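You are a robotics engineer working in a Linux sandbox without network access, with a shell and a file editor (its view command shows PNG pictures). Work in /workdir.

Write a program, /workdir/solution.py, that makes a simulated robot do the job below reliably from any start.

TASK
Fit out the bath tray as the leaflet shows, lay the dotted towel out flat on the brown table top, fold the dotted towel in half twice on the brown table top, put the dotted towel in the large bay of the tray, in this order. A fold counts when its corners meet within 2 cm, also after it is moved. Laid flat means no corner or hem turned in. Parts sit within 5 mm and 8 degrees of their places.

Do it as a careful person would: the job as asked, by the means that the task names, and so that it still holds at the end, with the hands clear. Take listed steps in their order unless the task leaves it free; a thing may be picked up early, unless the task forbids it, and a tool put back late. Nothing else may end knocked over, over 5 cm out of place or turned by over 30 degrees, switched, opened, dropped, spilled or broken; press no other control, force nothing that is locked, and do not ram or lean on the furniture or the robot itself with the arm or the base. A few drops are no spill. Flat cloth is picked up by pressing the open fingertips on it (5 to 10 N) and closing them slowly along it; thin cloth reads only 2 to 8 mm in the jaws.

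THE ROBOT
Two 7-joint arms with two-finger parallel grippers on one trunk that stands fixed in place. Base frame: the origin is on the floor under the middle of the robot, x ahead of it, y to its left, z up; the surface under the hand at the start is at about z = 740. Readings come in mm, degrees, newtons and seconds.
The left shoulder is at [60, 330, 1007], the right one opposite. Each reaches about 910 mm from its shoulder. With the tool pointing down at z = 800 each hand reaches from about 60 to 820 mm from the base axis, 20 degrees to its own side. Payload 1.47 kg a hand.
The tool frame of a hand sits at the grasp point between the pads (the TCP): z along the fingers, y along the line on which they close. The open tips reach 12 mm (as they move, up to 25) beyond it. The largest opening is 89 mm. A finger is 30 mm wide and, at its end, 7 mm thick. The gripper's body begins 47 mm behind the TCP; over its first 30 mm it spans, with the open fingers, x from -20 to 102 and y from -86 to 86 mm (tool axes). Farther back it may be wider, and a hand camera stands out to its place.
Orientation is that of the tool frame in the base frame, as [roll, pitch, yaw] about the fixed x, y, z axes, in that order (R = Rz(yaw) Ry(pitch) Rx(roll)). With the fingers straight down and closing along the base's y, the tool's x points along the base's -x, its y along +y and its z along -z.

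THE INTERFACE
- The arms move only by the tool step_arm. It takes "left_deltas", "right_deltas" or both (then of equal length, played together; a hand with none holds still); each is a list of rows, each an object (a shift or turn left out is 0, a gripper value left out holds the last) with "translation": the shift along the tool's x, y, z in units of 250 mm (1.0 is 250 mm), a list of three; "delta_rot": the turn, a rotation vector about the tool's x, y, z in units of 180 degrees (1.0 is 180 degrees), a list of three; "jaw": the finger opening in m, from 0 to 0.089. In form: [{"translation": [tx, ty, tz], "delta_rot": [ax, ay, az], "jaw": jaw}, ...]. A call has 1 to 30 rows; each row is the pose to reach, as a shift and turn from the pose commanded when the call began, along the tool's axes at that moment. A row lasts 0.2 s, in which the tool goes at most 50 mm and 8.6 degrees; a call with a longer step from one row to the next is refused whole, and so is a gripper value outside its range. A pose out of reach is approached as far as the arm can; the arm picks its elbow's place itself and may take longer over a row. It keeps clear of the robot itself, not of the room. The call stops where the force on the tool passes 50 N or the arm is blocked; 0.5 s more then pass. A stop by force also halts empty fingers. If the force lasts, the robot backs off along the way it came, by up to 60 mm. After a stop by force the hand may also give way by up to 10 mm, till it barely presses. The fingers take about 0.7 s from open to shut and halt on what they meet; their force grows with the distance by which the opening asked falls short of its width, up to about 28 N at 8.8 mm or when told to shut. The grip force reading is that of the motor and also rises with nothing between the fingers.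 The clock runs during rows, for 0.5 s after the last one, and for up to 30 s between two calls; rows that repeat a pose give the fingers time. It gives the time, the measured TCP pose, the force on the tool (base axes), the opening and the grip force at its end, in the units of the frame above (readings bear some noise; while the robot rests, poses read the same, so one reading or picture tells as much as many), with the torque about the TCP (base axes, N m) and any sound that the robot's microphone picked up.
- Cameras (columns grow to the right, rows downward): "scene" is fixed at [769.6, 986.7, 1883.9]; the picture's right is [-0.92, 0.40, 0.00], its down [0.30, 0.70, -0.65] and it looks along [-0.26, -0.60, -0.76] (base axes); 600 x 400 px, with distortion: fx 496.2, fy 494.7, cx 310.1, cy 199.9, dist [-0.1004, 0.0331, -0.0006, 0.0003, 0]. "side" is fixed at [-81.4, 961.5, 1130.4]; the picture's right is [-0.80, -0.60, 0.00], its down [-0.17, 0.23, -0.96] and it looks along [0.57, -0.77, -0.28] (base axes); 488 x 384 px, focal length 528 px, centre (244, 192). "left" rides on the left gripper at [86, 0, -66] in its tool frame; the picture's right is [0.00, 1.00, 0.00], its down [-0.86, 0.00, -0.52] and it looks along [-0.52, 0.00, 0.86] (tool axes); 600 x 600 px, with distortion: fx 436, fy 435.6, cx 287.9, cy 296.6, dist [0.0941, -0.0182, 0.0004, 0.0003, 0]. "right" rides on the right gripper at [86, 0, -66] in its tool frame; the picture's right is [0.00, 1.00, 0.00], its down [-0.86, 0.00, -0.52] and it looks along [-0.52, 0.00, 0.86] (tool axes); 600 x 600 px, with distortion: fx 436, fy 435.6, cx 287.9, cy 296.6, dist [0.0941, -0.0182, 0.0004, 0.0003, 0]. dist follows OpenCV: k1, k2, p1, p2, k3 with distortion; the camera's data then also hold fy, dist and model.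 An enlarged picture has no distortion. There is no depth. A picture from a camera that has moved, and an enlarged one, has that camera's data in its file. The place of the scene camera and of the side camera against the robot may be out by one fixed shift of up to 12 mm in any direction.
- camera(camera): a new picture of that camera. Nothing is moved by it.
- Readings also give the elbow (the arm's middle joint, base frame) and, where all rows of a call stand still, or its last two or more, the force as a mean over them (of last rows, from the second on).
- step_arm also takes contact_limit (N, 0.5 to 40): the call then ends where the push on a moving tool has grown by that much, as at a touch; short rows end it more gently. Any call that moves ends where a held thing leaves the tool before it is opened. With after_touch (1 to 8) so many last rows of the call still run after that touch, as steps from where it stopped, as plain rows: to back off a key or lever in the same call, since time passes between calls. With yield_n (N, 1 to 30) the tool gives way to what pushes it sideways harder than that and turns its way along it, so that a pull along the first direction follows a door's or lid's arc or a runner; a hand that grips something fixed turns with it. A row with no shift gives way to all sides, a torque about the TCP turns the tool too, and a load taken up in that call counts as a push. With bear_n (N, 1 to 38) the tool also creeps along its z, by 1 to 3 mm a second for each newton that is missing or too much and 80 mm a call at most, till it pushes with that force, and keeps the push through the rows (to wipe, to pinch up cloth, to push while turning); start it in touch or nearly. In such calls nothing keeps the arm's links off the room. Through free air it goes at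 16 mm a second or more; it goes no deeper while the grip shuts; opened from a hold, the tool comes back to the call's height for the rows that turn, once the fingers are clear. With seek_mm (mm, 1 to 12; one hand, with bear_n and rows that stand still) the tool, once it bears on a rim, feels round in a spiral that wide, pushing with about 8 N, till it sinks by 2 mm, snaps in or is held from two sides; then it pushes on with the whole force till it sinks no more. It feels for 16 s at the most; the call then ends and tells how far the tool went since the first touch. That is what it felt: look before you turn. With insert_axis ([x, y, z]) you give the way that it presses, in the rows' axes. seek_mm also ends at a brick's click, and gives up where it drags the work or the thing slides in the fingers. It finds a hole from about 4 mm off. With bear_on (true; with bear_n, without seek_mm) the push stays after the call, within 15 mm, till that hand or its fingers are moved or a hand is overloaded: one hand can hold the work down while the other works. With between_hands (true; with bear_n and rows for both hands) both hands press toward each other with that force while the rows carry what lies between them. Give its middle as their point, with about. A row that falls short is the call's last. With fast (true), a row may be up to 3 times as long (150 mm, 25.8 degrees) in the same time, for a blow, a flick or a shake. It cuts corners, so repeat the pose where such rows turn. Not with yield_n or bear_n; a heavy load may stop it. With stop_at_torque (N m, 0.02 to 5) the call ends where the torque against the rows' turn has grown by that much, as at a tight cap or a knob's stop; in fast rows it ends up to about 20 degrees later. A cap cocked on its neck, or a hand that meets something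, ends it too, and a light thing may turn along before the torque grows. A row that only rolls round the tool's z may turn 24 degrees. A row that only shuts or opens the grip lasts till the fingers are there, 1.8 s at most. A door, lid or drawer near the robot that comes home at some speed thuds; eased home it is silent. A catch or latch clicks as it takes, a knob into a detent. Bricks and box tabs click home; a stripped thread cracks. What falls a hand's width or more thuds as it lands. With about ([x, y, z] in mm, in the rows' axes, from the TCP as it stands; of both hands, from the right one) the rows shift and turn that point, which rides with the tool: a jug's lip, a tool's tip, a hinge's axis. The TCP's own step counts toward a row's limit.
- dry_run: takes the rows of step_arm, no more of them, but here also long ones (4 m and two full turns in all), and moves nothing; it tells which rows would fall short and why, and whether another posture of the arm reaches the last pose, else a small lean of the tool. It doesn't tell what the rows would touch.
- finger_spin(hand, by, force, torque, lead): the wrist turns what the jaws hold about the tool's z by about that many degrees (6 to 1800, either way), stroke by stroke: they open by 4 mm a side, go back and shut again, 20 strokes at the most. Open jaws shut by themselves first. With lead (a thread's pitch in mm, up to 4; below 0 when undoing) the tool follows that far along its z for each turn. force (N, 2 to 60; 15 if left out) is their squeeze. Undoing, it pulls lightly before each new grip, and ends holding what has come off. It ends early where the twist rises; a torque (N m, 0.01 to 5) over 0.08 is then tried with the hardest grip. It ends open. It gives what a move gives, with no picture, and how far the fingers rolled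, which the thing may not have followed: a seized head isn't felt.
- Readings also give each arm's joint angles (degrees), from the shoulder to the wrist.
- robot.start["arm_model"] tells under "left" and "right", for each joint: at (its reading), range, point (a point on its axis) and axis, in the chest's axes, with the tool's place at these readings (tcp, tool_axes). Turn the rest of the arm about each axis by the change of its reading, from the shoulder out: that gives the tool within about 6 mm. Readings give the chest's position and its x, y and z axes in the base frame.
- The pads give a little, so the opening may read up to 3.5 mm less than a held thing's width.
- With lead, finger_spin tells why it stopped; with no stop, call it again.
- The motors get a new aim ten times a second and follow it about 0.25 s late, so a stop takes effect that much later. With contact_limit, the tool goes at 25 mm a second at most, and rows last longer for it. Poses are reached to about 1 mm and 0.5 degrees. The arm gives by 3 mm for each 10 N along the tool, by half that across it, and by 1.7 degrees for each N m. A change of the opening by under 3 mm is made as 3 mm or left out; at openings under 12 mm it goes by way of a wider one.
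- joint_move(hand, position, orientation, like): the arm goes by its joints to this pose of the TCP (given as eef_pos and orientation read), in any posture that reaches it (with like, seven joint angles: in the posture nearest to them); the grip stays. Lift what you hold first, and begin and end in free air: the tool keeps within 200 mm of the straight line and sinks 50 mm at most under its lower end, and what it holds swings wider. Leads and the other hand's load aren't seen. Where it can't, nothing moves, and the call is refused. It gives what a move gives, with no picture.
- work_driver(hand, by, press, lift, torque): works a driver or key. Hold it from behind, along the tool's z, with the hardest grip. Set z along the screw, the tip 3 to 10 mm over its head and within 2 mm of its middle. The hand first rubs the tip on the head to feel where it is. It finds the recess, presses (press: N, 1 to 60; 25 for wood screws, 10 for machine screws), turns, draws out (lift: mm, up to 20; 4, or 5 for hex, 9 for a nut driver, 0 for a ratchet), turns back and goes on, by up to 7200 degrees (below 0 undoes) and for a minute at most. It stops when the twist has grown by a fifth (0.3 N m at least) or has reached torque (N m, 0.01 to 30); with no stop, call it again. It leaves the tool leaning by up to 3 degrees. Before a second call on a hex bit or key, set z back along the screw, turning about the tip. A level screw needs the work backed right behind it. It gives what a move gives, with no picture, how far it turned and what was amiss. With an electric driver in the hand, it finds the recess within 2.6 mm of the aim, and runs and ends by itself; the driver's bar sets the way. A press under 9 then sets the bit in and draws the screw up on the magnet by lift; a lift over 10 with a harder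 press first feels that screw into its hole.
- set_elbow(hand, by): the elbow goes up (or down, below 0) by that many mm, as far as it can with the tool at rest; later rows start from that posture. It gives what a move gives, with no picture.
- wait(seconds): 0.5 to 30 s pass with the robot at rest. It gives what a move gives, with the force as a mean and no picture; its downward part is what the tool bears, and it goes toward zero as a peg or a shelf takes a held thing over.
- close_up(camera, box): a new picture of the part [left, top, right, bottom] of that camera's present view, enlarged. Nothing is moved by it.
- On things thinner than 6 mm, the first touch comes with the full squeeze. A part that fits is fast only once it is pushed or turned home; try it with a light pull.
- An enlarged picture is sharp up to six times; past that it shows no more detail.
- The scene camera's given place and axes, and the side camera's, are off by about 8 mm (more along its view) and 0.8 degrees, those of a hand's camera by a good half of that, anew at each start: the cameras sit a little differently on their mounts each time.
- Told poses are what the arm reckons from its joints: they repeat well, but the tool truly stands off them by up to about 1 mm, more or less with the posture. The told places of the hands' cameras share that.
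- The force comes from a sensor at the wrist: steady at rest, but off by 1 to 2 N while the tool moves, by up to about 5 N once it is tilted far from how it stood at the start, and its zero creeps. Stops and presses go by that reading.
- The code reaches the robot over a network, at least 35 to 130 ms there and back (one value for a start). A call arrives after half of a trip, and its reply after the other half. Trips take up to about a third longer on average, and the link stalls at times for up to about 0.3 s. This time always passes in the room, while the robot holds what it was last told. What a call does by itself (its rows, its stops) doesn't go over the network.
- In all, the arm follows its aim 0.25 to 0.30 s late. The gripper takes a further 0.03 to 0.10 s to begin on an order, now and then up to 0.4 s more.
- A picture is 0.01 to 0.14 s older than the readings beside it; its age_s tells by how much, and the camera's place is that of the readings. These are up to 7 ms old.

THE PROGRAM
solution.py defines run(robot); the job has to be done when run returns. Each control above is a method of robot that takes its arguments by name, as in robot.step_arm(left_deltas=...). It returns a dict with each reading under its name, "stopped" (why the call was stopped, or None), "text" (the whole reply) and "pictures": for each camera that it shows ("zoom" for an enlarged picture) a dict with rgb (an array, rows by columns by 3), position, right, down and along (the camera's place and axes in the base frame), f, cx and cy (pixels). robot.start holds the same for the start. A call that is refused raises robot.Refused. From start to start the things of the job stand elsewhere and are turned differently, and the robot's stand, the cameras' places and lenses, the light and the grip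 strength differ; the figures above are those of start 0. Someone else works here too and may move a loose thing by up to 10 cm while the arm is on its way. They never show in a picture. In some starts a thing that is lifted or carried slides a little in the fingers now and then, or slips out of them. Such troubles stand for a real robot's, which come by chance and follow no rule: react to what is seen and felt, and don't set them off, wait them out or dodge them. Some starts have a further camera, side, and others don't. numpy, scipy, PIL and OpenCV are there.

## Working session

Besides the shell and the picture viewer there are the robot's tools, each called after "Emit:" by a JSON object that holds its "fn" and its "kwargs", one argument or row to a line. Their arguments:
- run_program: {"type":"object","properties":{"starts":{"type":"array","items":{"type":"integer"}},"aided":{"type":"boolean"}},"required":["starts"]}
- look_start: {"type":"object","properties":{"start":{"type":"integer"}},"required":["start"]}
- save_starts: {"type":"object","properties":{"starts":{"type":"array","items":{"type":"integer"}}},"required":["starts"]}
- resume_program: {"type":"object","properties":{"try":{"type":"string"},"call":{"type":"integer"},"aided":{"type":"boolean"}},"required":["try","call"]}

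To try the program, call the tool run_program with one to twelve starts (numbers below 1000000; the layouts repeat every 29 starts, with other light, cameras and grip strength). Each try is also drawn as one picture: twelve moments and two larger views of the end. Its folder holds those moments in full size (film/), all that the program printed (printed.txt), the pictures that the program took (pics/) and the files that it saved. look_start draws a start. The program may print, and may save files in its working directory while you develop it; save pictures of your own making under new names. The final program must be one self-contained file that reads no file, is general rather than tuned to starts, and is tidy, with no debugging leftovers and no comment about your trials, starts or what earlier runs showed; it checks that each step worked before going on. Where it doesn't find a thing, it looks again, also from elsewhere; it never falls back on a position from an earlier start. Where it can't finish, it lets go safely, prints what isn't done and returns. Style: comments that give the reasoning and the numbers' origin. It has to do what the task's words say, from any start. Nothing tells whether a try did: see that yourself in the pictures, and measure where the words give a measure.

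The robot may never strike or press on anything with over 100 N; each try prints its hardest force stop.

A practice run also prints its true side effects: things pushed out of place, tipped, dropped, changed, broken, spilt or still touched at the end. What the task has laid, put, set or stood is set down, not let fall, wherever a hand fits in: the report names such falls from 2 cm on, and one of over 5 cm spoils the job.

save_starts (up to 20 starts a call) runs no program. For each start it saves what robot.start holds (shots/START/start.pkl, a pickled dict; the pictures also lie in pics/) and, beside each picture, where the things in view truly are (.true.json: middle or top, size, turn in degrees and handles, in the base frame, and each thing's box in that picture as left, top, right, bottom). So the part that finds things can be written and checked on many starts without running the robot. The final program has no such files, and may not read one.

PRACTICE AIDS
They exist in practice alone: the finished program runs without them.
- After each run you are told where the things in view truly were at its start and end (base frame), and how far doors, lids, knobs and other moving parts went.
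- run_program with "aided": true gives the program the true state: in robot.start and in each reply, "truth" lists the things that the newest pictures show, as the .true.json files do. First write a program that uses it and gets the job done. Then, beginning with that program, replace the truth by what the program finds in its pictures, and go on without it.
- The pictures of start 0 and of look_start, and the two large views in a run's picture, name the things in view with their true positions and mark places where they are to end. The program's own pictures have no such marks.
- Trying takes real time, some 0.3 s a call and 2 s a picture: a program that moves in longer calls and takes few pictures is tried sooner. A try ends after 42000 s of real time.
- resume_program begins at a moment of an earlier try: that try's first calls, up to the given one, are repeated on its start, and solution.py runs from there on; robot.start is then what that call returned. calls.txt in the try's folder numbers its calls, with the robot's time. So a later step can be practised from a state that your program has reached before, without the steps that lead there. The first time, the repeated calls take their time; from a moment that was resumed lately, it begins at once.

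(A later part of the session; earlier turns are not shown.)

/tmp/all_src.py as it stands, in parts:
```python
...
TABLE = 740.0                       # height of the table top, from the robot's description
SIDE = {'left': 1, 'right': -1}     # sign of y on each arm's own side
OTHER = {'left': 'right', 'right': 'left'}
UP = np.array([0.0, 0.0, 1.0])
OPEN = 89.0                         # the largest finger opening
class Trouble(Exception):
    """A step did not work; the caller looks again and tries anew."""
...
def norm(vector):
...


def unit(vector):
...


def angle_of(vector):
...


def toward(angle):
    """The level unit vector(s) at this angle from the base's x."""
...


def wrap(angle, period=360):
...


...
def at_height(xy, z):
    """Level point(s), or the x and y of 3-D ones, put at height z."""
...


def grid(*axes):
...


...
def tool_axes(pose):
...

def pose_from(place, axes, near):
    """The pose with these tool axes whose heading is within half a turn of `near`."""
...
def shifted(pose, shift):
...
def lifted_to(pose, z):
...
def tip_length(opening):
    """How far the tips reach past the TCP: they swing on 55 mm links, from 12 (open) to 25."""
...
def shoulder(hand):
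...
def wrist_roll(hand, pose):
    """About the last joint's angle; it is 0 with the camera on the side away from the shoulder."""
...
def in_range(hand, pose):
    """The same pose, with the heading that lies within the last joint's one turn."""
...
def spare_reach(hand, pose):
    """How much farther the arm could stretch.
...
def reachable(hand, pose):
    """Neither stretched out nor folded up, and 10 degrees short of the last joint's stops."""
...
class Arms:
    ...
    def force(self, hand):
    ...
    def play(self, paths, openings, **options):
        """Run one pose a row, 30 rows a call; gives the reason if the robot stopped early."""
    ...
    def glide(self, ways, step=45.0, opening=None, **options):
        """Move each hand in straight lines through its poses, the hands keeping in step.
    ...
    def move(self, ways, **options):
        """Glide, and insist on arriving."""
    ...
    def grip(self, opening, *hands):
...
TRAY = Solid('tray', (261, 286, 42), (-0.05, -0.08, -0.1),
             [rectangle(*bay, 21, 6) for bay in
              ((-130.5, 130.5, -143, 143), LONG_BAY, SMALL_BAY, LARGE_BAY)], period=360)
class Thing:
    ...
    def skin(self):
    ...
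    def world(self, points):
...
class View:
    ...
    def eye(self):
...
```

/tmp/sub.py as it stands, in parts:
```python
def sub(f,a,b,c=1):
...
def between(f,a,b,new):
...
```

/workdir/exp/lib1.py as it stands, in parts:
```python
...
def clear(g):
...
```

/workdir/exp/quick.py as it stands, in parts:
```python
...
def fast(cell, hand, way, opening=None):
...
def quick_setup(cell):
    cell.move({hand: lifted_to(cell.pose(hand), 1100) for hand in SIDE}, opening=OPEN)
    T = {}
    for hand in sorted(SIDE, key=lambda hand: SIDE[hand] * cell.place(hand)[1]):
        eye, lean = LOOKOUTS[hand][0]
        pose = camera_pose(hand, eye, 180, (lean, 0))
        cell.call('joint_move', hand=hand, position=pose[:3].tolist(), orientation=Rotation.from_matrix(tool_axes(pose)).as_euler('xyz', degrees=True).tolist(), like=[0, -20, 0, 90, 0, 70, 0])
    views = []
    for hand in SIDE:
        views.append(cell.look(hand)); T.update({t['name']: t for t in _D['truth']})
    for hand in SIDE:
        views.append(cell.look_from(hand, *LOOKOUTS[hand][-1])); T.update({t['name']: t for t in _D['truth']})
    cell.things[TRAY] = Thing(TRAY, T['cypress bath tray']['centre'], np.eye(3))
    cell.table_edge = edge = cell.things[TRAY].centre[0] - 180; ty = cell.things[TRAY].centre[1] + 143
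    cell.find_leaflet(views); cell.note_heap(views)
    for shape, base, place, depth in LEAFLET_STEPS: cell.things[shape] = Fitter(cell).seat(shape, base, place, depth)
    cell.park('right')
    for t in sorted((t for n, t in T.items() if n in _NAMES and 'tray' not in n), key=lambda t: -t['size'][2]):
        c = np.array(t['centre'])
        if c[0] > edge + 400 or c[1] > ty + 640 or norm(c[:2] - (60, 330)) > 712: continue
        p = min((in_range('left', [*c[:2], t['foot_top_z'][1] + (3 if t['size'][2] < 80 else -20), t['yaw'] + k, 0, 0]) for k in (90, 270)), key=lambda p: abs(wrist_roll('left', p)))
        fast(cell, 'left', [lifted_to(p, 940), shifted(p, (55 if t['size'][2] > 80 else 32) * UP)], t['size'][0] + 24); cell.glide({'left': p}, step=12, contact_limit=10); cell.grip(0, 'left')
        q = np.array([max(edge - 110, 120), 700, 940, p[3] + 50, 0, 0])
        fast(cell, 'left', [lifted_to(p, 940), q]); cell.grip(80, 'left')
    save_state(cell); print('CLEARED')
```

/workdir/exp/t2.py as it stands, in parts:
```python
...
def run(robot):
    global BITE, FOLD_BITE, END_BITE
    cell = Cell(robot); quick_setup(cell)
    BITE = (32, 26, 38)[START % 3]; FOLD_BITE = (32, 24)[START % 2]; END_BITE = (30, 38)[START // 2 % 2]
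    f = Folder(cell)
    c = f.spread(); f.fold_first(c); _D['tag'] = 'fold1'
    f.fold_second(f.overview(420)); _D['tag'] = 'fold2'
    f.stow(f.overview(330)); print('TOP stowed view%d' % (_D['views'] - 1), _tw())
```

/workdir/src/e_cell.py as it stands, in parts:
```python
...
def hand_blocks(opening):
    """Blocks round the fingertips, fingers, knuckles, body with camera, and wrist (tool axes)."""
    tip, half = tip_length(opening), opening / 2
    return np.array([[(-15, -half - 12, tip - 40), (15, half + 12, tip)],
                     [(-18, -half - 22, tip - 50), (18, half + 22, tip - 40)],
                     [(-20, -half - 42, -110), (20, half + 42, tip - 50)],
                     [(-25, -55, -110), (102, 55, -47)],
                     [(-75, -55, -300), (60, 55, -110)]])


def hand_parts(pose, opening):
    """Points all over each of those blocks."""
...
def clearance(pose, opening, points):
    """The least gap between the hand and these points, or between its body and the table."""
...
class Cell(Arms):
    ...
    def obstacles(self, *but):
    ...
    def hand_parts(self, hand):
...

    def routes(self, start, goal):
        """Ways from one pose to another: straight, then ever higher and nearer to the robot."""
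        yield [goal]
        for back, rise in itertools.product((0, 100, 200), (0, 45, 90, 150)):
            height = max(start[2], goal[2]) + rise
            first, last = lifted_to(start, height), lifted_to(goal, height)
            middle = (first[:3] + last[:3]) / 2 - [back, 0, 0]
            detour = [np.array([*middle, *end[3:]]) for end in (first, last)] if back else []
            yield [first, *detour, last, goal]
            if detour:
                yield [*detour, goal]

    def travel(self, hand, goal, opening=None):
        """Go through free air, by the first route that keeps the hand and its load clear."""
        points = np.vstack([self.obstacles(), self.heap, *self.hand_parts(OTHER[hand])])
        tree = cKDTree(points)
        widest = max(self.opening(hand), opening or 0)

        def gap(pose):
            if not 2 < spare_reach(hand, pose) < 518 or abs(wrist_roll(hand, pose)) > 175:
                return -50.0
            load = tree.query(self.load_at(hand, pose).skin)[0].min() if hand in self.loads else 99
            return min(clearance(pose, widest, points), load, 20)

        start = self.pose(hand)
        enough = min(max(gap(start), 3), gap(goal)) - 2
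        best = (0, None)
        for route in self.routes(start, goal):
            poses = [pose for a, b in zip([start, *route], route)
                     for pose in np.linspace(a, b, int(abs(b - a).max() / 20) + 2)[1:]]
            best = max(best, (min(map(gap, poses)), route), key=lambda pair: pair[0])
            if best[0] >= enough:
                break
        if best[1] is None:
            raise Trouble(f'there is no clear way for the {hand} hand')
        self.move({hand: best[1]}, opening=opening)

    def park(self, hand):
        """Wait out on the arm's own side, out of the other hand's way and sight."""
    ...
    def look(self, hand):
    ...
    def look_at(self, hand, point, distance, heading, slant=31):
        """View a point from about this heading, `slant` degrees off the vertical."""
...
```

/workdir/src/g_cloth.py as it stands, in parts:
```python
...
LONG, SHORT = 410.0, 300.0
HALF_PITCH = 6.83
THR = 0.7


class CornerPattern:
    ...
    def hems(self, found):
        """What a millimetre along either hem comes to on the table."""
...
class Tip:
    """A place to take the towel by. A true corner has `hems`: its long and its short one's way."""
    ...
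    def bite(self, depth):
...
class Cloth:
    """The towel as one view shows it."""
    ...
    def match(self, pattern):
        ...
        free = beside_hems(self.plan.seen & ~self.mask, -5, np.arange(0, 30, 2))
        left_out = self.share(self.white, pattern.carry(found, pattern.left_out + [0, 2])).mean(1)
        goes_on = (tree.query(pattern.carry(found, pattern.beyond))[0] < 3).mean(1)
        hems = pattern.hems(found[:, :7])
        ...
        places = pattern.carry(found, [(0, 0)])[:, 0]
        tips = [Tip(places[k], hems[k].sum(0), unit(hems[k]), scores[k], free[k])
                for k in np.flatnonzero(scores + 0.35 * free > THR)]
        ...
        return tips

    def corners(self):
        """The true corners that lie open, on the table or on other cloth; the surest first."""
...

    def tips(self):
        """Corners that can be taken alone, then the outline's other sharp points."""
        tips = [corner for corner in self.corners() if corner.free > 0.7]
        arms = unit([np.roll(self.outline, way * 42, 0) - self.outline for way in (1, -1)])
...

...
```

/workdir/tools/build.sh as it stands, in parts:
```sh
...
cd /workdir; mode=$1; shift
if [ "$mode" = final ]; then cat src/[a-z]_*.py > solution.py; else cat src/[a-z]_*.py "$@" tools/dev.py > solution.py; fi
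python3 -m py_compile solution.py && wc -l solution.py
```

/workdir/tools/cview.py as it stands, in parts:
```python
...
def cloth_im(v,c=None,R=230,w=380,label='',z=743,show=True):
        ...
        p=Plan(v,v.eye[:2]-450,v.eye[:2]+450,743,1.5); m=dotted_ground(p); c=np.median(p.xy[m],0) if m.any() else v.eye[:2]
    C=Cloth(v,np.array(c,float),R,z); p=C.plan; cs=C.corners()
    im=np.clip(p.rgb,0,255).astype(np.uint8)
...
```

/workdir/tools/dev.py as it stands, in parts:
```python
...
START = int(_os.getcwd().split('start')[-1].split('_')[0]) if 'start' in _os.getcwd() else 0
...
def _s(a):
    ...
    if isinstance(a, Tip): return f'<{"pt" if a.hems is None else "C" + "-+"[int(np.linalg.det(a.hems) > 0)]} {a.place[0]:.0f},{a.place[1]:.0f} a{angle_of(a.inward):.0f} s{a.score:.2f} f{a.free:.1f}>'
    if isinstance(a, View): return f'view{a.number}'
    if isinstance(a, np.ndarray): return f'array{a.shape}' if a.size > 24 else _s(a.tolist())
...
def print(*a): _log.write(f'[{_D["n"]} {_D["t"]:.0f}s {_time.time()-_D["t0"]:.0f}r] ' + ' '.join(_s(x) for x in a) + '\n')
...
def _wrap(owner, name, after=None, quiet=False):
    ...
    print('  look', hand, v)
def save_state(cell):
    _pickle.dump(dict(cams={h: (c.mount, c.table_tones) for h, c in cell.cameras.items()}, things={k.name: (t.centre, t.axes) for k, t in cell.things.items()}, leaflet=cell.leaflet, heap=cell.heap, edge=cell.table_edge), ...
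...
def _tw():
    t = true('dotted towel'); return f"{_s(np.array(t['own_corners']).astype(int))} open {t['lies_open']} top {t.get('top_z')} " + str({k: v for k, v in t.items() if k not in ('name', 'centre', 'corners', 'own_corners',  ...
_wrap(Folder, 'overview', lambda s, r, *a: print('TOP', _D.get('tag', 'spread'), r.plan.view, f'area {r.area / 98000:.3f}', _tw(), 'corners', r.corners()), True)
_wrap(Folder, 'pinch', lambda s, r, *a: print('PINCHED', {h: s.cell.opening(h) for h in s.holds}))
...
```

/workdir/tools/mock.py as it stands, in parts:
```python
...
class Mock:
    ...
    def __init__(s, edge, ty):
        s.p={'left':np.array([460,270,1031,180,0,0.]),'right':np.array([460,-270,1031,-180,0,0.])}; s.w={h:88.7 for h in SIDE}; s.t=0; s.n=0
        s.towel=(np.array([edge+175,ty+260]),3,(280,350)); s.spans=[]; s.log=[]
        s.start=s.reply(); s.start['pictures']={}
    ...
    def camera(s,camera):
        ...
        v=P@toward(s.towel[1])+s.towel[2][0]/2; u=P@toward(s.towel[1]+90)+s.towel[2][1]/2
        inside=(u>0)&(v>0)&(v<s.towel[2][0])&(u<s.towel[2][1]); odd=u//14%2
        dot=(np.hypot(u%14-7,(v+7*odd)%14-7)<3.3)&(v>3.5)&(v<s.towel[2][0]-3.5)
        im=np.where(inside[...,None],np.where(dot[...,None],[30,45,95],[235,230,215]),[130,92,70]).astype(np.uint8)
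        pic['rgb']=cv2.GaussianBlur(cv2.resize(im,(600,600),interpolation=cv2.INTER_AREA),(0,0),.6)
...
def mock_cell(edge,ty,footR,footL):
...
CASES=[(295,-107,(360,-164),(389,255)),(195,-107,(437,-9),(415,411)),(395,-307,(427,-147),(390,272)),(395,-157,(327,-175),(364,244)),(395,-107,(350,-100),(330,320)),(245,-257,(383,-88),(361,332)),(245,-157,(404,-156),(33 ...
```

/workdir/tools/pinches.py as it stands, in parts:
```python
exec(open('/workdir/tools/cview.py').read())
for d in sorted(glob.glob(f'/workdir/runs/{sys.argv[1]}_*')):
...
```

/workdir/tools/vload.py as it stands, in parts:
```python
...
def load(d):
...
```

View /tmp/v/a.png

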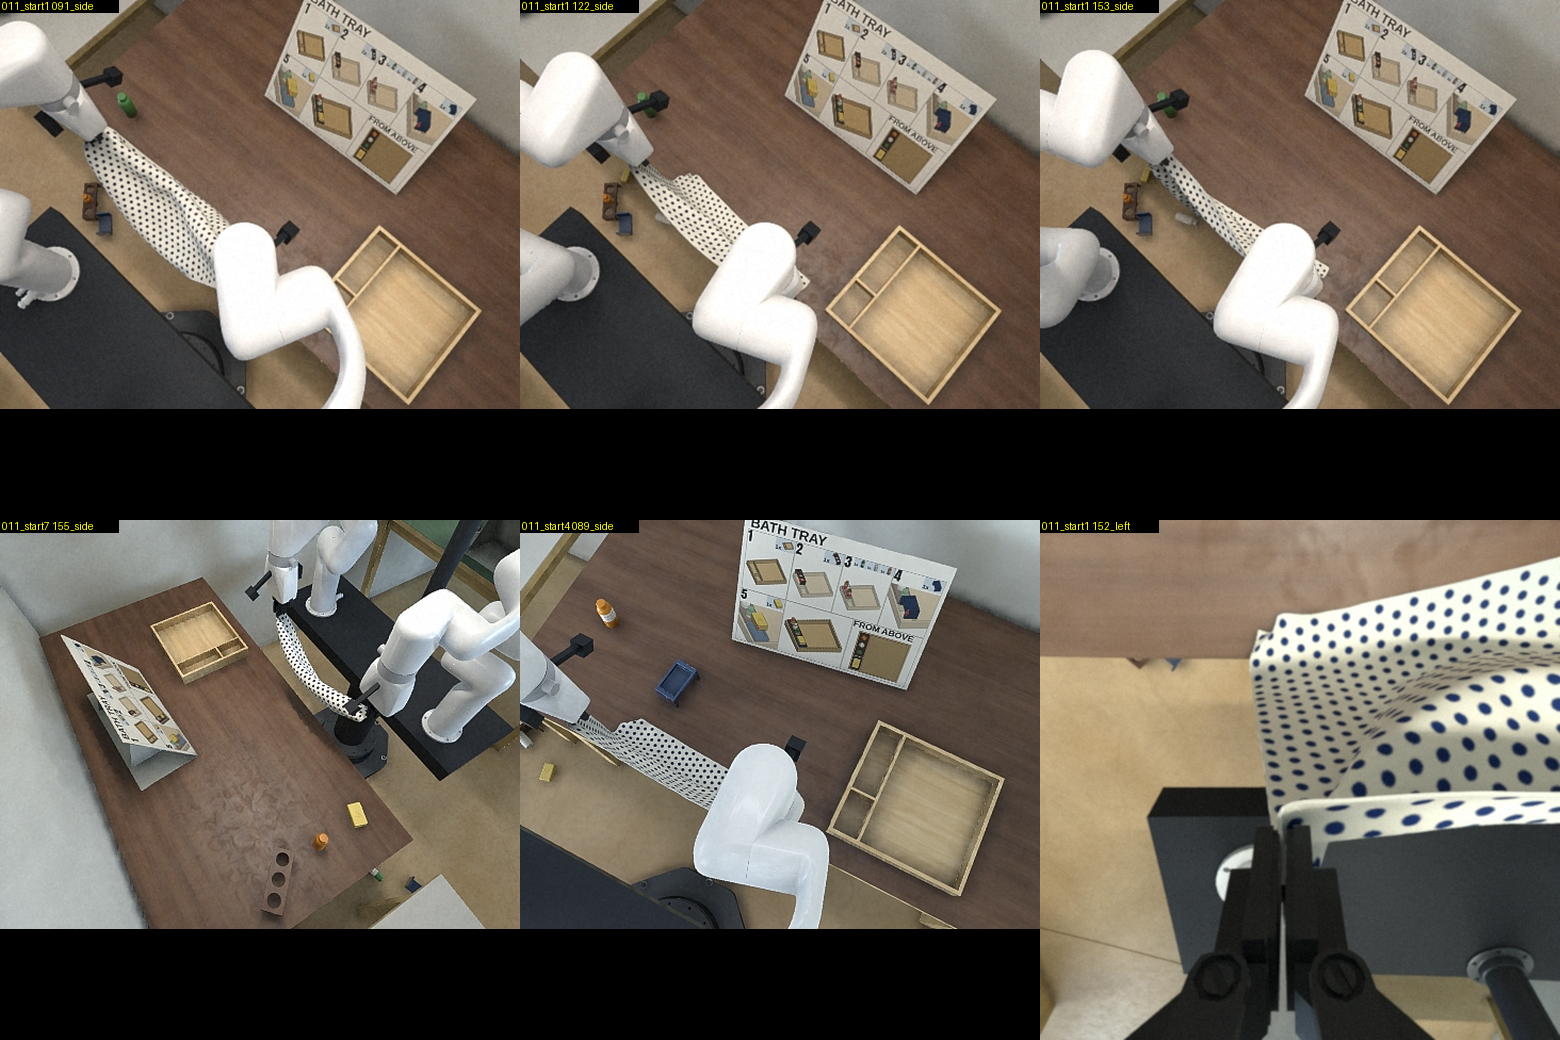

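```bash
cd /workdir; cat > src/h_towel.py <<'E'


# ---------------------------------------------------------------------------------------------
# Handling the towel
# ---------------------------------------------------------------------------------------------

BITE = 36.0             # how far in from a corner the inner pad comes down
FOLD_BITE = 34.0
END_BITE = 34.0
CREASE_BITE = 44.0
OUTSIDE = 10.0          # how far off the cloth the outer pad comes down
AHEAD, LEFTWARD = np.eye(2)


def fingertips(pose):
    return pose[:3] + tool_axes(pose)[:, 2] * tip_length(0)


def tip_pose(hand, point, heading, lean=(0, 0)):
    """The pose with the shut fingertips at this point, leaning if it is too far or too near."""
    pose = np.array([*point, heading, *lean], float)
    outward = unit(pose[:2] - shoulder(hand)[:2])
    for _ in range(20):
        pose[:3] += point - fingertips(pose)
        spare = spare_reach(hand, pose)
        if 14 < spare < 500:
            break
        pose[4:] += 2 * outward * np.sign(100 - spare)
    return pose


def corner_way(hand, marks, across, forward, facing, share):
    """Poses that carry a corner without twisting it; marks are (point, slope of the free hem).

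    The hem that is spanned runs along `across`. The other one leaves the jaws ahead (slope 0),
    downward (90) or behind (180). The cloth stays smooth if the pads' lower edge halves the angle
    between the two; `facing` tells which way the tool's x then points.
    """
    way = []
    for point, slope in marks:
        cos, sin = toward(slope)
        edge = facing * unit(at_height(across - share * cos * forward, 0.7 * sin))
        down = unit(edge * edge[2] - UP)
        axes = np.array([edge, np.cross(down, edge), down]).T
        pose = pose_from(point, axes, way[-1][3]) if way else in_range(hand, pose_from(point, axes, 0))
        way.append(tip_pose(hand, point, pose[3], pose[4:]))
    return way


def arc(start, end, thickness):
    """Marks on a half circle over the crease, flattened a little so that nothing is pulled."""
    radius = norm(end - start) / 2
    return [(at_height(start + (end - start) * (1 - toward(angle)[0]) / 2,
                       TABLE + thickness * angle / 180 + 0.88 * radius * toward(angle)[1]), angle)
            for angle in range(30, 181, 30)]


class Pinch:
    """A hand's way to take a tip: the jaws close along the way into the cloth."""

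    def __init__(self, hand, tip, facing, bite, layers=1):
        self.hand, self.tip, self.facing, self.bite, self.layers = hand, tip, facing, bite, layers
        self.opening = bite + OUTSIDE
        point = at_height(tip.bite(bite - self.opening / 2), TABLE)
        pose = in_range(hand, [*point, angle_of(tip.inward) + 90 * facing, 0, 0])
        roll = wrist_roll(hand, pose)
        heading = pose[3] + SIDE[hand] * (np.clip(roll, -158, 158) - roll)
        self.inward = toward(heading - 90 * facing)
        # Over several layers, 1.8 thick each, it leans so that the outer finger meets the table.
        lean = self.inward * np.degrees(1.8 * (layers - 1) / self.opening)
        self.pose = tip_pose(hand, point, heading, lean)
        self.strain = norm(self.pose[4:] - lean)
        self.hover = tip_pose(hand, point + 140 * UP, heading)


class Folder:
    """Spreads the towel, folds it and puts it in the tray."""

    def __init__(self, cell):
        self.cell = cell
        self.centre = np.median(cell.heap, 0)[:2]
        cell.heap = np.empty((0, 3))
        self.holds = {}         # by hand: the pinch with which it has the towel
        self.shunned = []       # places where pinching has led nowhere

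    # Looking -----------------------------------------------------------------------------------

    def overview(self, height):
        """See the whole towel from above, with a hand that holds nothing."""
        cell = self.cell
        hand = 'right' if 'left' in self.holds else 'left'
        if OTHER[hand] not in self.holds:
            cell.park(OTHER[hand])
        for _ in range(3):
            view = cell.look_at(hand, at_height(self.centre - 30 * AHEAD, TABLE), height, 180, 10)
            cloth = Cloth(view, self.centre, 330, covers=cell.hand_parts(OTHER[hand]))
            if cloth.area < 5000:
                raise Trouble('the towel is no longer where it was')
            last, self.centre = self.centre, cloth.box().mean(0)
            if self.holds or not cloth.cut.any() or norm(self.centre - last) < 30:
                break
        return cloth

    def flat_corners(self, cloth):
        """The four corners, in the order of `box`, if the towel lies flat."""
        found = [tip for tip in cloth.tips() if tip.hems is not None]
        if len(found) < 4 or cloth.area < 0.92 * LONG * SHORT:
            return None
        corners = [min(found, key=lambda corner: norm(corner.place - point)) for point in cloth.box()]
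        return corners if len(set(corners)) == 4 else None

    # Taking and letting go ---------------------------------------------------------------------

    def is_clear(self, hand, way, opening, margin=4):
        points = self.cell.obstacles()
        return (all(reachable(hand, pose) for pose in way)
                and all(clearance(pose, opening, points) > margin for pose in way[::-1]))

    def can_pinch(self, pinch):
        return (pinch.strain < 7 and pinch.pose[0] > self.cell.table_edge
                and self.is_clear(pinch.hand, [pinch.hover, pinch.pose], pinch.opening))

    def aim(self, pinch, leeway):
        """Go over the tip and find it again from close by."""
        cell, hand, tip = self.cell, pinch.hand, pinch.tip
        cell.travel(hand, pinch.hover, OPEN)
        cloth = Cloth(cell.look(hand), tip.place, 110, covers=cell.hand_parts(OTHER[hand]))
        near = [seen for seen in cloth.tips() if pinch.layers == 1
                and norm(seen.place - tip.place) < leeway and seen.inward @ tip.inward > 0.6]
        if near and (near[0].hems is not None or tip.hems is None or norm(near[0].place - tip.place) > 10):
            aimed = Pinch(hand, near[0], pinch.facing, pinch.bite)
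            return aimed if self.can_pinch(aimed) else pinch
        if norm(cloth.outline - tip.place).min() > 18:
            raise Trouble('the towel has moved')
        return pinch

    def close_on(self, pinches):
        """Press the open fingertips down and sweep the cloth's edge in toward the inner one."""
        cell, opening = self.cell, pinches[0].opening
        cell.grip(opening, *[pinch.hand for pinch in pinches])
        cell.move({pinch.hand: shifted(pinch.pose, 20 * UP) for pinch in pinches})
        openings = np.r_[opening, np.arange(opening, 0, -6), 0, 0, 0]
        # The tips reach farther as they shut, which they do a row late.
        rises = tip_length(np.minimum(openings + 5, opening)) - tip_length(opening)
        rises[1::2] += 0.2      # a row that moved the fingers alone would wait for them
        paths = {}
        for pinch in pinches:
            hand = pinch.hand
            cell.glide({hand: shifted(pinch.pose, -4 * UP)}, step=3.5, contact_limit=3)
            # Arm and pads give 0.45 mm a newton, so 3.5 mm past the first touch press with 8 N.
            low = cell.place(hand)[2] + 0.3 * max(cell.force(hand)[2], 0) - 3.5
            paths[hand] = [shifted(lifted_to(pinch.pose, low), [*pinch.inward * shut / 2, rise])
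                           for shut, rise in zip(opening - openings, rises)]
        cell.play(paths, openings)
        cell.move({hand: shifted(path[-1], 25 * UP) for hand, path in paths.items()}, step=15)
        self.holds.update({pinch.hand: pinch for pinch in pinches if self.has_cloth(pinch.hand)})

    def has_cloth(self, hand):
        return self.cell.opening(hand) > 1.0

    def take(self, *pinches):
        """Pinch with these hands at once; one that misses looks and tries again."""
        for leeway in (25, 50, 50):
            self.close_on([self.aim(pinch, leeway) for pinch in pinches])
            pinches = [pinch for pinch in pinches if pinch.hand not in self.holds]
            if not pinches:
                return
        raise Trouble(f'the {pinches[0].hand} hand does not get hold of the towel')

    def carry(self, ways, step=35):
        self.cell.move(ways, step=step)
        if not all(map(self.has_cloth, self.holds)):
            raise Trouble('the towel slipped out')

    def let_go(self, outwards, opening=46):
        """Open while drawing outward, which leaves the pinched end room to spring flat."""
        cell, ways = self.cell, {}
        for hand, outward in outwards.items():
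            pose = cell.pose(hand)
            for share in (1, 0.6, 0.3, 0):
                ways[hand] = [tip_pose(hand, fingertips(pose) + [*share * draw * outward, rise], pose[3], pose[4:])
                              for draw, rise in ((16, 0), (22, 25), (10, 120))]
                if all(clearance(each, opening, cell.obstacles(TRAY)) > 4 for each in ways[hand]):
                    break
        cell.play({hand: np.linspace(cell.pose(hand), way[0], 5) for hand, way in ways.items()}, [opening] * 5)
        for hand in outwards:
            self.holds.pop(hand, None)
        cell.move({hand: way[1:] for hand, way in ways.items()}, step=35)

    # Spreading ---------------------------------------------------------------------------------

    def merit(self, pair):
        """How much two pinches promise: most do two true corners with a long hem between them."""
        poses = [self.cell.pose(pinch.hand) if pinch.hand in self.holds else pinch.pose for pinch in pair]
        line = (poses[0] - poses[1])[:2]
        swing = wrap(angle_of(line) - 90)
        if not 190 < norm(line) < LONG + 20 or abs(swing) > 120:
            return -np.inf
        merit = min(norm(line), 330) / 600 - abs(swing) / 900
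        for pinch in pair:
            if pinch.hand not in self.holds:
                tip, to_other = pinch.tip, -SIDE[pinch.hand] * unit(line)
                merit += tip.score - 0.4 * sum(norm(place - tip.place) < 40 for place in self.shunned)
                if tip.hems is not None:
                    merit += (tip.hems @ to_other > 0.85) @ [0.5, 0.2]
                # Turning to the hang should not wind the cloth round.
                natural = 180 * SIDE[pinch.hand] + swing + wrap(angle_of(tip.inward) - angle_of(to_other))
                merit -= abs(pinch.pose[3] - natural) / 600
        return merit

    def choose(self, cloth):
        """Pinches for the empty hands; a single one if no two hands can take it at once."""
        tips, options = cloth.tips(), {}
        for hand in SIDE:
            pinches = (Pinch(hand, tip, facing, BITE) for tip in tips for facing in (1, -1))
            options[hand] = [self.holds[hand]] if hand in self.holds else list(filter(self.can_pinch, pinches))
        best = max(itertools.product(*options.values()), key=self.merit, default=None)
        if best and self.merit(best) > -1:
            return [pinch for pinch in best if pinch.hand not in self.holds]
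        raise Trouble('the towel offers no place to take it by')

    def lay_ways(self, end, span, drop, facings, share):
        """From the hang down and ahead till the right hand is at `end`; the towel trails behind.

        The lower hem lands while the hands are already moving on, so it is not tucked under.
        """
        run = min(drop, SHORT - 0.7 * BITE)
        marks = [(run + 55, drop + 35, 90), (0.8 * run, 0.8 * drop, 100), (0.42 * run, 0.38 * drop, 130),
                 (35, 32, 165), (0, 7, 180)]
        ways = {}
        for hand in SIDE:
            place = end + span * LEFTWARD * (hand == 'left')
            points = [(at_height(place - back * AHEAD, TABLE + height), slope) for back, height, slope in marks]
            ways[hand] = (corner_way(hand, points, -SIDE[hand] * LEFTWARD, AHEAD, facings[hand], share) if facings
                          else [tip_pose(hand, point, 180 * SIDE[hand]) for point, _ in points])
        return ways

    def find_room(self):
        """Where the flat towel's far right corner had best be, with room for the hands all round."""
        cell = self.cell
        nearest = np.array([cell.table_edge + SHORT, cell.things[TRAY].skin[:, 1].max()])
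        inwards = grid((1, -1), (1, -1))

        def room(corner):
            tips = [Tip(corner + np.maximum(way * [1, -1], 0) * [-SHORT, LONG], way) for way in inwards]
            pinches = [Pinch(hand, tip, facing, FOLD_BITE) for tip, hand, facing
                       in zip(tips, ('right', 'left') * 2, (-1, 1, 1, -1))]
            gaps = [clearance(pinch.pose, pinch.opening, points) for pinch in pinches]
            gaps += [corner[0] - nearest[0] - 5, 2 * cKDTree(grid(*np.linspace(tips[0].place, tips[3].place, 30).T)).query(points[:, :2])[0].min()]
            spares = np.array([spare_reach(pinch.hand, pinch.pose) for pinch in pinches])
            gaps += [spares.min() - 5, 505 - spares.max()]
            return -np.exp(-np.array(gaps) / 12).sum() - sum(pinch.strain for pinch in pinches)

        points = cell.obstacles()
        points = points[points[:, 2] < TABLE + 130][::2]
        return max(nearest + grid(range(10, 140, 8), range(45, 270, 20)), key=room)

    def plan_lay(self, span, drop, facings=None):
        end = self.corner + 0.7 * BITE * np.array([-1, 1])
        for shift, share in itertools.product(([0, 0], [-8, 10], [-16, 25], [-30, 45], [10, -10], [-45, 70]), (1, 0.6, 0.25)):
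            ways = self.lay_ways(end + shift, span, drop, facings, share)
            if all(self.is_clear(hand, way, 46) for hand, way in ways.items()):
                return ways
        raise Trouble('there is no room to lay the towel')

    def stretch(self):
        """Hang the towel between the hands and part them till it is taut; gives the span."""
        cell = self.cell
        poses = {hand: cell.pose(hand) for hand in SIDE}
        left, right = (fingertips(pose) for pose in poses.values())
        line = (left - right)[:2]
        span = min(norm(line) - 10, 340)
        start, top = (left + right) / 2, at_height(self.corner + [-260, LONG / 2], TABLE + 320)
        ways = {hand: [] for hand in SIDE}
        for share, rise in ((0, 0.25), (0.25, 0.65), (0.5, 0.9), (0.75, 1), (1, 1)):
            middle = start + (top - start) * [share, share, rise]
            half = toward(90 + (1 - share) * wrap(angle_of(line) - 90)) * (norm(line) + rise * (span - norm(line))) / 2
            for hand, pose in poses.items():
                ways[hand].append(tip_pose(hand, middle + SIDE[hand] * at_height(half, 0),
                                           pose[3] + share * (180 * SIDE[hand] - pose[3])))
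        self.carry(ways, 45)
        cell.glide({hand: shifted(way[-1], [0, SIDE[hand] * (440 - span) / 2, 0]) for hand, way in ways.items()},
                   step=5, contact_limit=2.5)
        return norm(fingertips(cell.pose('left')) - fingertips(cell.pose('right')))

    def lay(self, span):
        """Lay the hanging towel on the table. Its span tells which corners the hands have."""
        hem = int(span < 320)
        if span < 415:
            facings = {}
            for hand, pinch in self.holds.items():
                along = self.holds[OTHER[hand]].tip.place - pinch.tip.place if pinch.tip.hems is None else pinch.tip.hems[hem]
                facings[hand] = np.sign(tool_axes(pinch.pose)[:2, 0] @ along)
            ways = self.plan_lay(span - 10, (SHORT, LONG)[hem] - 0.7 * BITE, facings)
        else:
            ways = self.plan_lay(span - 10, 245)
        self.carry({hand: way[:1] for hand, way in ways.items()})
        self.hung()
        self.carry(ways)
        self.centre = np.mean([way[-1][:2] for way in ways.values()], 0) - 125 * AHEAD
        sure = [hand for hand, pinch in self.holds.items() if pinch.tip.hems is not None]
        kept = [] if 320 < span < 415 else sorted(sure, key=lambda hand: self.holds[hand].tip.score)[-1:]
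        self.shunned = [ways[OTHER[hand]][-1][:2] for hand in kept]
        for hand in kept:
            self.holds[hand].tip.place = ways[hand][-1][:2]
        self.let_go({hand: unit(SIDE[hand] * LEFTWARD + (span < 415) * AHEAD) for hand in SIDE if hand not in kept})

    def hung(self):
        pass

    def spread(self, cloth):
        pinches = self.choose(cloth)
        self.shunned += [pinch.tip.place for pinch in pinches]
        self.take(*pinches)
        self.lay(self.stretch())

    def recover(self):
        """Lay down what still hangs, let go of it and lift the hands clear."""
        cell = self.cell
        self.holds = {hand: pinch for hand, pinch in self.holds.items() if self.has_cloth(hand)}
        for hand in SIDE:
            if hand not in self.holds:
                cell.glide({hand: shifted(cell.pose(hand), max(900 - cell.place(hand)[2], 0) * UP)})
                cell.park(hand)
        if any(cell.place(hand)[2] > TABLE + 80 for hand in self.holds):
            ways = self.plan_lay(200, 300)
            cell.move({hand: ways[hand][1:] for hand in self.holds}, step=35)
            self.centre = np.mean([ways[hand][-1][:2] for hand in self.holds], 0) - 125 * AHEAD
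        if self.holds:
            self.let_go({hand: 0 * AHEAD for hand in self.holds})

    # Folding -----------------------------------------------------------------------------------

    def plan_first_fold(self, corners):
        """Best the far hem comes to the near one, which leaves the towel within easy reach."""
        for (tips, goals), share in itertools.product(((corners[2:], corners[:2]), (corners[:2], corners[2:])), (1, 0.6, 0.25)):
            pinches, ways = [], {}
            leftward = unit(tips[1].place - tips[0].place)
            for hand, tip, goal in zip(('right', 'left'), tips, goals):
                forward, across = unit(goal.place - tip.place), -SIDE[hand] * leftward
                pinches.append(Pinch(hand, tip, SIDE[hand] * np.sign(forward[0]), FOLD_BITE))
                ways[hand] = corner_way(hand, arc(tip.bite(FOLD_BITE), goal.bite(FOLD_BITE), 9), across, forward, 1, share)
            if all(self.can_pinch(pinch) and self.is_clear(pinch.hand, ways[pinch.hand], 46) for pinch in pinches):
                return pinches, ways, goals
        raise Trouble('the hands cannot fold the towel where it lies')

    def fold_first(self, corners):
        pinches, ways, goals = self.plan_first_fold(corners)
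        self.take(*pinches)
        self.carry(ways, 30)
        self.hung()
        self.let_go({hand: -goal.inward for hand, goal in zip(ways, goals)})
        self.centre = (2 * self.centre + goals[0].place + goals[1].place) / 4

    def fold_second(self, cloth):
        cell, box = self.cell, cloth.box()
        right, left = box[0::2].mean(0), box[1::2].mean(0)
        tip, goal = Tip(left, right - left), Tip(right, left - right)
        self.take(Pinch('left', tip, -1, END_BITE, 2))
        heading = cell.pose('left')[3]
        self.carry({'left': [tip_pose('left', point, heading) for point, _ in arc(tip.bite(END_BITE), goal.bite(END_BITE), 14)]}, 30)
        self.hung()
        self.let_go({'left': tip.inward})
        self.centre = self.centre + LONG / 4 * tip.inward

    def stow(self, cloth):
        cell, box = self.cell, cloth.box()
        right, left = box[0::2].mean(0), box[1::2].mean(0)
        tip, tray = Tip(left, right - left), cell.things[TRAY]
        cell.park('left')
        self.take(Pinch('right', tip, -1, CREASE_BITE, 4))
        heading, drop = cell.pose('right')[3], norm(right - left) - CREASE_BITE
        floor = tray.world([0, -30, -15])
        way = [tip_pose('right', at_height(tip.bite(depth), TABLE + height), heading) for depth, height in ((90, 110), (150, drop + 125))]
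        end = norm(right - left) / 2 - CREASE_BITE
        marks = [(drop, drop + 120), (drop, drop + 12), (0.7 * drop, 0.8 * drop), (0.3 * drop, 0.42 * drop), (0, 14)]
        way += [tip_pose('right', floor + tray.axes @ [back - end, 0, height], wrap(tray.yaw) - 90) for back, height in marks]
        self.carry({'right': way[:4]})
        self.hung()
        self.carry({'right': way[4:]}, 20)
        self.hung()
        self.let_go({'right': -0.4 * tray.axes[:2, 0]})
        cell.look_at('right', floor, 330, 180, 10)

    def run(self):
        self.corner = self.find_room()
        folds = 0
        for _ in range(ROUNDS):
            try:
                self.folds = folds
                cloth = self.overview((500, 440, 340)[folds])
                corners = not self.holds and self.flat_corners(cloth)
                if corners:
                    self.fold_first(corners)
                    folds = 1
                elif folds == 1:
                    self.fold_second(cloth)
                    folds = 2
                elif folds == 2:
                    return self.stow(cloth)
                else:
                    self.spread(cloth)
            except Trouble as trouble:
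                print(f'Trying again: {trouble}.')
                self.recover()
        raise Trouble('the towel is not done')


ROUNDS = 7
E
python3 - <<'E'
exec(open('/workdir/tools/sub.py').read())
f='src/g_cloth.py'
between(f,"        tips = [Tip(places[k], hems","    def corners(self)",'''        return [Tip(places[k], hems[k].sum(0), unit(hems[k]), scores[k], free[k])
                for k in np.flatnonzero(scores > 0.62)]

''')
sub(f,"THR = 0.7\n","")
sub(f,"if corner.free > 0.7]","if corner.free > 0.8]")
f='src/e_cell.py'
sub(f,"[(-25, -55, -110), (102, 55, -47)],","[(-25, -55, -110), (40, 55, -47)],\n                     [(40, -27, -110), (108, 27, -47)],")
sub(f,"knuckles, body with camera, and wrist","knuckles, body, camera and wrist")
between(f,"    def routes(self","    def travel(self",'''    def routes(self, hand, start, goal):
        """Ways from one pose to another: straight, then ever higher and farther round."""
        yield [goal]
        detours = ((0, 0), (-100, 0), (-50, 120), (-200, 0), (-50, 250), (80, 120))
        for (ahead, aside), rise in itertools.product(detours, (0, 45, 90, 150)):
            height = max(start[2], goal[2]) + rise
            first, last = lifted_to(start, height), lifted_to(goal, height)
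            middle = (first[:3] + last[:3]) / 2 + [ahead, SIDE[hand] * aside, 0]
            detour = [np.array([*middle, *end[3:]]) for end in (first, last)] if ahead else []
            yield [first, *detour, last, goal]
            if detour:
                yield [*detour, goal]
                yield [shifted((start + goal) / 2, [ahead, SIDE[hand] * aside, rise]), goal]

''')
sub(f,"self.routes(start, goal)","self.routes(hand, start, goal)")
between('tools/dev.py',"_wrap(Folder, 'overview'","#HOOKS",'''_wrap(Folder, 'overview', lambda s, r, *a: print('TOP', ('spread', 'fold1', 'fold2')[s.folds], r.plan.view, f'area {r.area / LONG / SHORT:.3f}', _tw(), 'tips', r.tips()[:4], 'box', r.box().astype(int)), True)
_wrap(Folder, 'close_on', lambda s, r, ps: print('PINCHED', {p.hand: s.cell.opening(p.hand) for p in ps}))
_wrap(Folder, 'stretch', lambda s, r: print('STRETCHED', r, {h: s.cell.opening(h) for h in s.holds}), True)
_wrap(Folder, 'find_room', lambda s, r: (save_state(s.cell), print('ROOM', r, r - [s.cell.table_edge + SHORT, s.cell.things[TRAY].centre[1] + 143])), True)
for _n in ('take', 'let_go', 'recover', 'fold_first'): _wrap(Folder, _n)
''')
sub('tools/dev.py',"    if isinstance(a, View):","    if isinstance(a, Pinch): return f'{a.hand}:[{_s(a.tip)},{a.facing:.0f}] {a.bite:.0f}'\n    if isinstance(a, View):")
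sub('tools/cview.py',"cs=C.corners()","cs=[k for k in C.tips() if k.hems is not None]")
between('exp/quick.py',"        q = np.array([max(edge","    save_state","""        spots = [s for s in grid(np.arange(edge + 60, edge + 400, 10), np.arange(ty + 750, ty + 540, -10)) if 260 < norm(s - (60, 330)) < 690]
        others = np.array([o['centre'][:2] for o in T.values() if o is not t and o['name'] in _NAMES]); big = np.array([o['size'][1] / 2 for o in T.values() if o is not t and o['name'] in _NAMES])
        s = max(spots, key=lambda s: min((norm(others - s) - big).min() - t['size'][1] / 2, 45) + 0.15 * s[1]); t['centre'] = [*s, c[2]]
        q = np.array([*s, p[2] + 3, p[3] + angle_of(s - (60, 330)) - angle_of(c[:2] - (60, 330)), 0, 0])
        fast(cell, 'left', [lifted_to(p, 930), lifted_to(q, 930), shifted(q, 25 * UP)]); cell.glide({'left': q}, step=12, contact_limit=10); cell.grip(t['size'][0] + 16, 'left'); fast(cell, 'left', [lifted_to(q, 930)])
""")
sub('exp/quick.py',"c[1] > ty + 640","c[1] > min(ty + 620, 470)")
between('exp/t2.py',"    BITE = (32",None,'''    FOLD_BITE = (36, 28)[START % 2]; END_BITE = (30, 40)[START // 2 % 2]; CREASE_BITE = (44, 60, 34)[START % 3]
    Folder(cell).run(); print('TOP stowed view%d' % (_D['views'] - 1), _tw())
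''')
sub('exp/t2.py',"global BITE, FOLD_BITE, END_BITE","global CREASE_BITE, FOLD_BITE, END_BITE")
f='tools/mock.py'
sub(f,"(280,350)","(300.6,410)")
between(f,"odd=u//14%2","        im=np.where","odd=u//13.666%2\n        dot=(np.hypot(u%13.666-6.83,(v+6.83*odd)%13.666-6.83)<3.3)&(v>3.5)&(v<s.towel[2][0]-3.5)\n")
between(f,"CASES=",None,"CASES=pickle.load(open('/workdir/tools/rooms.pkl','rb'))\n")
E
cat > tools/mocktest.py <<'E'
exec(open('/workdir/tools/mock.py').read())
import traceback
for k,case in CASES.items():
    if len(sys.argv)>1 and str(k) not in sys.argv[1:]: continue
    r,c=mock_cell(*case); f=Folder(c); t0=time.time(); f.corner=f.find_room(); print('##',k,case[:2],f.corner,f.corner-case[:2]-[300,0],'cpu %.1f'%(time.time()-t0),end=' ')
    r.towel=(f.corner+[-150,205],0.5,r.towel[2]); f.centre=r.towel[0]
    try:
        r.spans=[500,370,370]
        for k in range(3):
            f.holds={}; f.shunned=[]
            f.take(*f.choose(f.overview(500))); sp=f.stretch(); r.spans=[370]; f.lay(260 if k==1 else sp)
            for h in list(f.holds): f.overview(500); f.let_go({h:AHEAD})
        for fl,fr in ((1,-1),(-1,1)):
            for sp,dr in ((360,275),(250,385)): f.plan_lay(sp,dr,{'left':fl,'right':fr})
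        f.fold_first(f.flat_corners(f.overview(500))); print('fold to',(f.centre-r.towel[0])[0].round(),end=' '); r.towel=(f.centre,0.5,(150,410))
        f.fold_second(f.overview(440)); r.towel=(f.centre,0.5,(150,205))
        f.stow(f.overview(340))
    except Exception: print(traceback.format_exc(limit=-3)[-420:])
    seen={}; [seen.setdefault(l.split()[1],l) for l in r.log if not('gap' in l and ' -90.' in l)]; print(' sim',round(r.t),'cpu',round(time.time()-t0)); [print('   ',l) for l in list(seen.values())[:4]]
E
python3 tools/mocktest.py 2>&1 | cut -c1-170
```

```text
## 0 (295.0, -107.0) [621.  58.] [ 26. 165.] cpu 0.9 fold_first
    pinches, ways, goals = self.plan_first_fold(corners)
                           ~~~~~~~~~~~~~~~~~~~~^^^^^^^^^
  File "/tmp/all_src.py", line 1750, in plan_first_fold
    for (tips, goals), share in itertools.product(((corners[2:], corners[:2]), (corners[:2], corners[2:])), (1, 0.6, 0.25)):
                                                    ~~~~~~~^^^^
TypeError: 'NoneType' object is not subscriptable

 sim 130 cpu 8
## 1 (345.0, -157.0) [671. -32.] [ 26. 125.] cpu 0.8 fold_first
    pinches, ways, goals = self.plan_first_fold(corners)
                           ~~~~~~~~~~~~~~~~~~~~^^^^^^^^^
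  File "/tmp/all_src.py", line 1750, in plan_first_fold
    for (tips, goals), share in itertools.product(((corners[2:], corners[:2]), (corners[:2], corners[2:])), (1, 0.6, 0.25)):
                                                    ~~~~~~~^^^^
TypeError: 'NoneType' object is not subscriptable

 sim 130 cpu 8
## 2 (195.0, -107.0) [537. 118.] [ 42. 225.] cpu 0.7 fold_first
    pinches, ways, goals = self.plan_first_fold(corners)
                           ~~~~~~~~~~~~~~~~~~~~^^^^^^^^^
  File "/tmp/all_src.py", line 1750, in plan_first_fold
    for (tips, goals), share in itertools.product(((corners[2:], corners[:2]), (corners[:2], corners[2:])), (1, 0.6, 0.25)):
                                                    ~~~~~~~^^^^
TypeError: 'NoneType' object is not subscriptable

 sim 130 cpu 8
## 3 (345.0, -207.0) [ 671. -142.] [26. 65.] cpu 0.8 Traceback (most recent call last):
  File "/workdir/tools/mocktest.py", line 11, in <module>
    f.take(*f.choose(f.overview(500))); sp=f.stretch(); r.spans=[370]; f.lay(260 if k==1 else sp)
            ~~~~~~~~^^^^^^^^^^^^^^^^^
  File "/tmp/all_src.py", line 1634, in choose
    raise Trouble('the towel offers no place to take it by')
Trouble: the towel offers no place to take it by

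 sim 4 cpu 2
## 4 (395.0, -257.0) [ 721. -132.] [ 26. 125.] cpu 0.9 fold_first
    pinches, ways, goals = self.plan_first_fold(corners)
                           ~~~~~~~~~~~~~~~~~~~~^^^^^^^^^
  File "/tmp/all_src.py", line 1750, in plan_first_fold
    for (tips, goals), share in itertools.product(((corners[2:], corners[:2]), (corners[:2], corners[2:])), (1, 0.6, 0.25)):
                                                    ~~~~~~~^^^^
TypeError: 'NoneType' object is not subscriptable

 sim 128 cpu 8
## 7 (395.0, -257.0) [ 729. -192.] [34. 65.] cpu 0.9 fold_first
    pinches, ways, goals = self.plan_first_fold(corners)
                           ~~~~~~~~~~~~~~~~~~~~^^^^^^^^^
  File "/tmp/all_src.py", line 1750, in plan_first_fold
    for (tips, goals), share in itertools.product(((corners[2:], corners[:2]), (corners[:2], corners[2:])), (1, 0.6, 0.25)):
                                                    ~~~~~~~^^^^
TypeError: 'NoneType' object is not subscriptable

 sim 127 cpu 8
## 9 (395.0, -157.0) [705. -72.] [10. 85.] cpu 1.0 fold_first
    pinches, ways, goals = self.plan_first_fold(corners)
                           ~~~~~~~~~~~~~~~~~~~~^^^^^^^^^
  File "/tmp/all_src.py", line 1750, in plan_first_fold
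    for (tips, goals), share in itertools.product(((corners[2:], corners[:2]), (corners[:2], corners[2:])), (1, 0.6, 0.25)):
                                                    ~~~~~~~^^^^
TypeError: 'NoneType' object is not subscriptable

 sim 132 cpu 8
## 10 (245.0, -257.0) [ 571. -192.] [26. 65.] cpu 0.7 Traceback (most recent call last):
  File "/workdir/tools/mocktest.py", line 11, in <module>
    f.take(*f.choose(f.overview(500))); sp=f.stretch(); r.spans=[370]; f.lay(260 if k==1 else sp)
            ~~~~~~~~^^^^^^^^^^^^^^^^^
  File "/tmp/all_src.py", line 1634, in choose
    raise Trouble('the towel offers no place to take it by')
Trouble: the towel offers no place to take it by

 sim 4 cpu 2
## 14 (295.0, -207.0) [669. -82.] [ 74. 125.] cpu 0.7 fold_first
    pinches, ways, goals = self.plan_first_fold(corners)
                           ~~~~~~~~~~~~~~~~~~~~^^^^^^^^^
  File "/tmp/all_src.py", line 1750, in plan_first_fold
    for (tips, goals), share in itertools.product(((corners[2:], corners[:2]), (corners[:2], corners[2:])), (1, 0.6, 0.25)):
                                                    ~~~~~~~^^^^
TypeError: 'NoneType' object is not subscriptable

 sim 128 cpu 7
## 16 (245.0, -157.0) [587. 108.] [ 42. 265.] cpu 0.8 Traceback (most recent call last):
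  File "/workdir/tools/mocktest.py", line 11, in <module>
    f.take(*f.choose(f.overview(500))); sp=f.stretch(); r.spans=[370]; f.lay(260 if k==1 else sp)
            ~~~~~~~~^^^^^^^^^^^^^^^^^
  File "/tmp/all_src.py", line 1634, in choose
    raise Trouble('the towel offers no place to take it by')
Trouble: the towel offers no place to take it by

 sim 3 cpu 2
## 17 (395.0, -207.0) [ 721. -122.] [26. 85.] cpu 0.9 fold_first
    pinches, ways, goals = self.plan_first_fold(corners)
                           ~~~~~~~~~~~~~~~~~~~~^^^^^^^^^
  File "/tmp/all_src.py", line 1750, in plan_first_fold
    for (tips, goals), share in itertools.product(((corners[2:], corners[:2]), (corners[:2], corners[2:])), (1, 0.6, 0.25)):
                                                    ~~~~~~~^^^^
TypeError: 'NoneType' object is not subscriptable

 sim 128 cpu 8
## 20 (345.0, -207.0) [ 695. -102.] [ 50. 105.] cpu 0.8 fold_first
    pinches, ways, goals = self.plan_first_fold(corners)
                           ~~~~~~~~~~~~~~~~~~~~^^^^^^^^^
  File "/tmp/all_src.py", line 1750, in plan_first_fold
    for (tips, goals), share in itertools.product(((corners[2:], corners[:2]), (corners[:2], corners[2:])), (1, 0.6, 0.25)):
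                                                    ~~~~~~~^^^^
TypeError: 'NoneType' object is not subscriptable

 sim 128 cpu 7
## 21 (395.0, -307.0) [ 737. -202.] [ 42. 105.] cpu 0.9 fold_first
    pinches, ways, goals = self.plan_first_fold(corners)
                           ~~~~~~~~~~~~~~~~~~~~^^^^^^^^^
  File "/tmp/all_src.py", line 1750, in plan_first_fold
    for (tips, goals), share in itertools.product(((corners[2:], corners[:2]), (corners[:2], corners[2:])), (1, 0.6, 0.25)):
                                                    ~~~~~~~^^^^
TypeError: 'NoneType' object is not subscriptable

 sim 127 cpu 7
## 22 (395.0, -307.0) [ 713. -182.] [ 18. 125.] cpu 0.8 fold_first
    pinches, ways, goals = self.plan_first_fold(corners)
                           ~~~~~~~~~~~~~~~~~~~~^^^^^^^^^
  File "/tmp/all_src.py", line 1750, in plan_first_fold
    for (tips, goals), share in itertools.product(((corners[2:], corners[:2]), (corners[:2], corners[2:])), (1, 0.6, 0.25)):
                                                    ~~~~~~~^^^^
TypeError: 'NoneType' object is not subscriptable

 sim 127 cpu 7
## 23 (395.0, -257.0) [ 737. -192.] [42. 65.] cpu 0.8 fold_first
    pinches, ways, goals = self.plan_first_fold(corners)
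                           ~~~~~~~~~~~~~~~~~~~~^^^^^^^^^
  File "/tmp/all_src.py", line 1750, in plan_first_fold
    for (tips, goals), share in itertools.product(((corners[2:], corners[:2]), (corners[:2], corners[2:])), (1, 0.6, 0.25)):
                                                    ~~~~~~~^^^^
TypeError: 'NoneType' object is not subscriptable

 sim 127 cpu 8
## 24 (395.0, -157.0) [721. -92.] [26. 65.] cpu 1.0 fold_first
    pinches, ways, goals = self.plan_first_fold(corners)
                           ~~~~~~~~~~~~~~~~~~~~^^^^^^^^^
  File "/tmp/all_src.py", line 1750, in plan_first_fold
    for (tips, goals), share in itertools.product(((corners[2:], corners[:2]), (corners[:2], corners[2:])), (1, 0.6, 0.25)):
                                                    ~~~~~~~^^^^
TypeError: 'NoneType' object is not subscriptable

 sim 129 cpu 8
## 26 (295.0, -207.0) [621.  58.] [ 26. 265.] cpu 0.8 fold_first
    pinches, ways, goals = self.plan_first_fold(corners)
                           ~~~~~~~~~~~~~~~~~~~~^^^^^^^^^
  File "/tmp/all_src.py", line 1750, in plan_first_fold
    for (tips, goals), share in itertools.product(((corners[2:], corners[:2]), (corners[:2], corners[2:])), (1, 0.6, 0.25)):
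                                                    ~~~~~~~^^^^
TypeError: 'NoneType' object is not subscriptable

 sim 130 cpu 8
```

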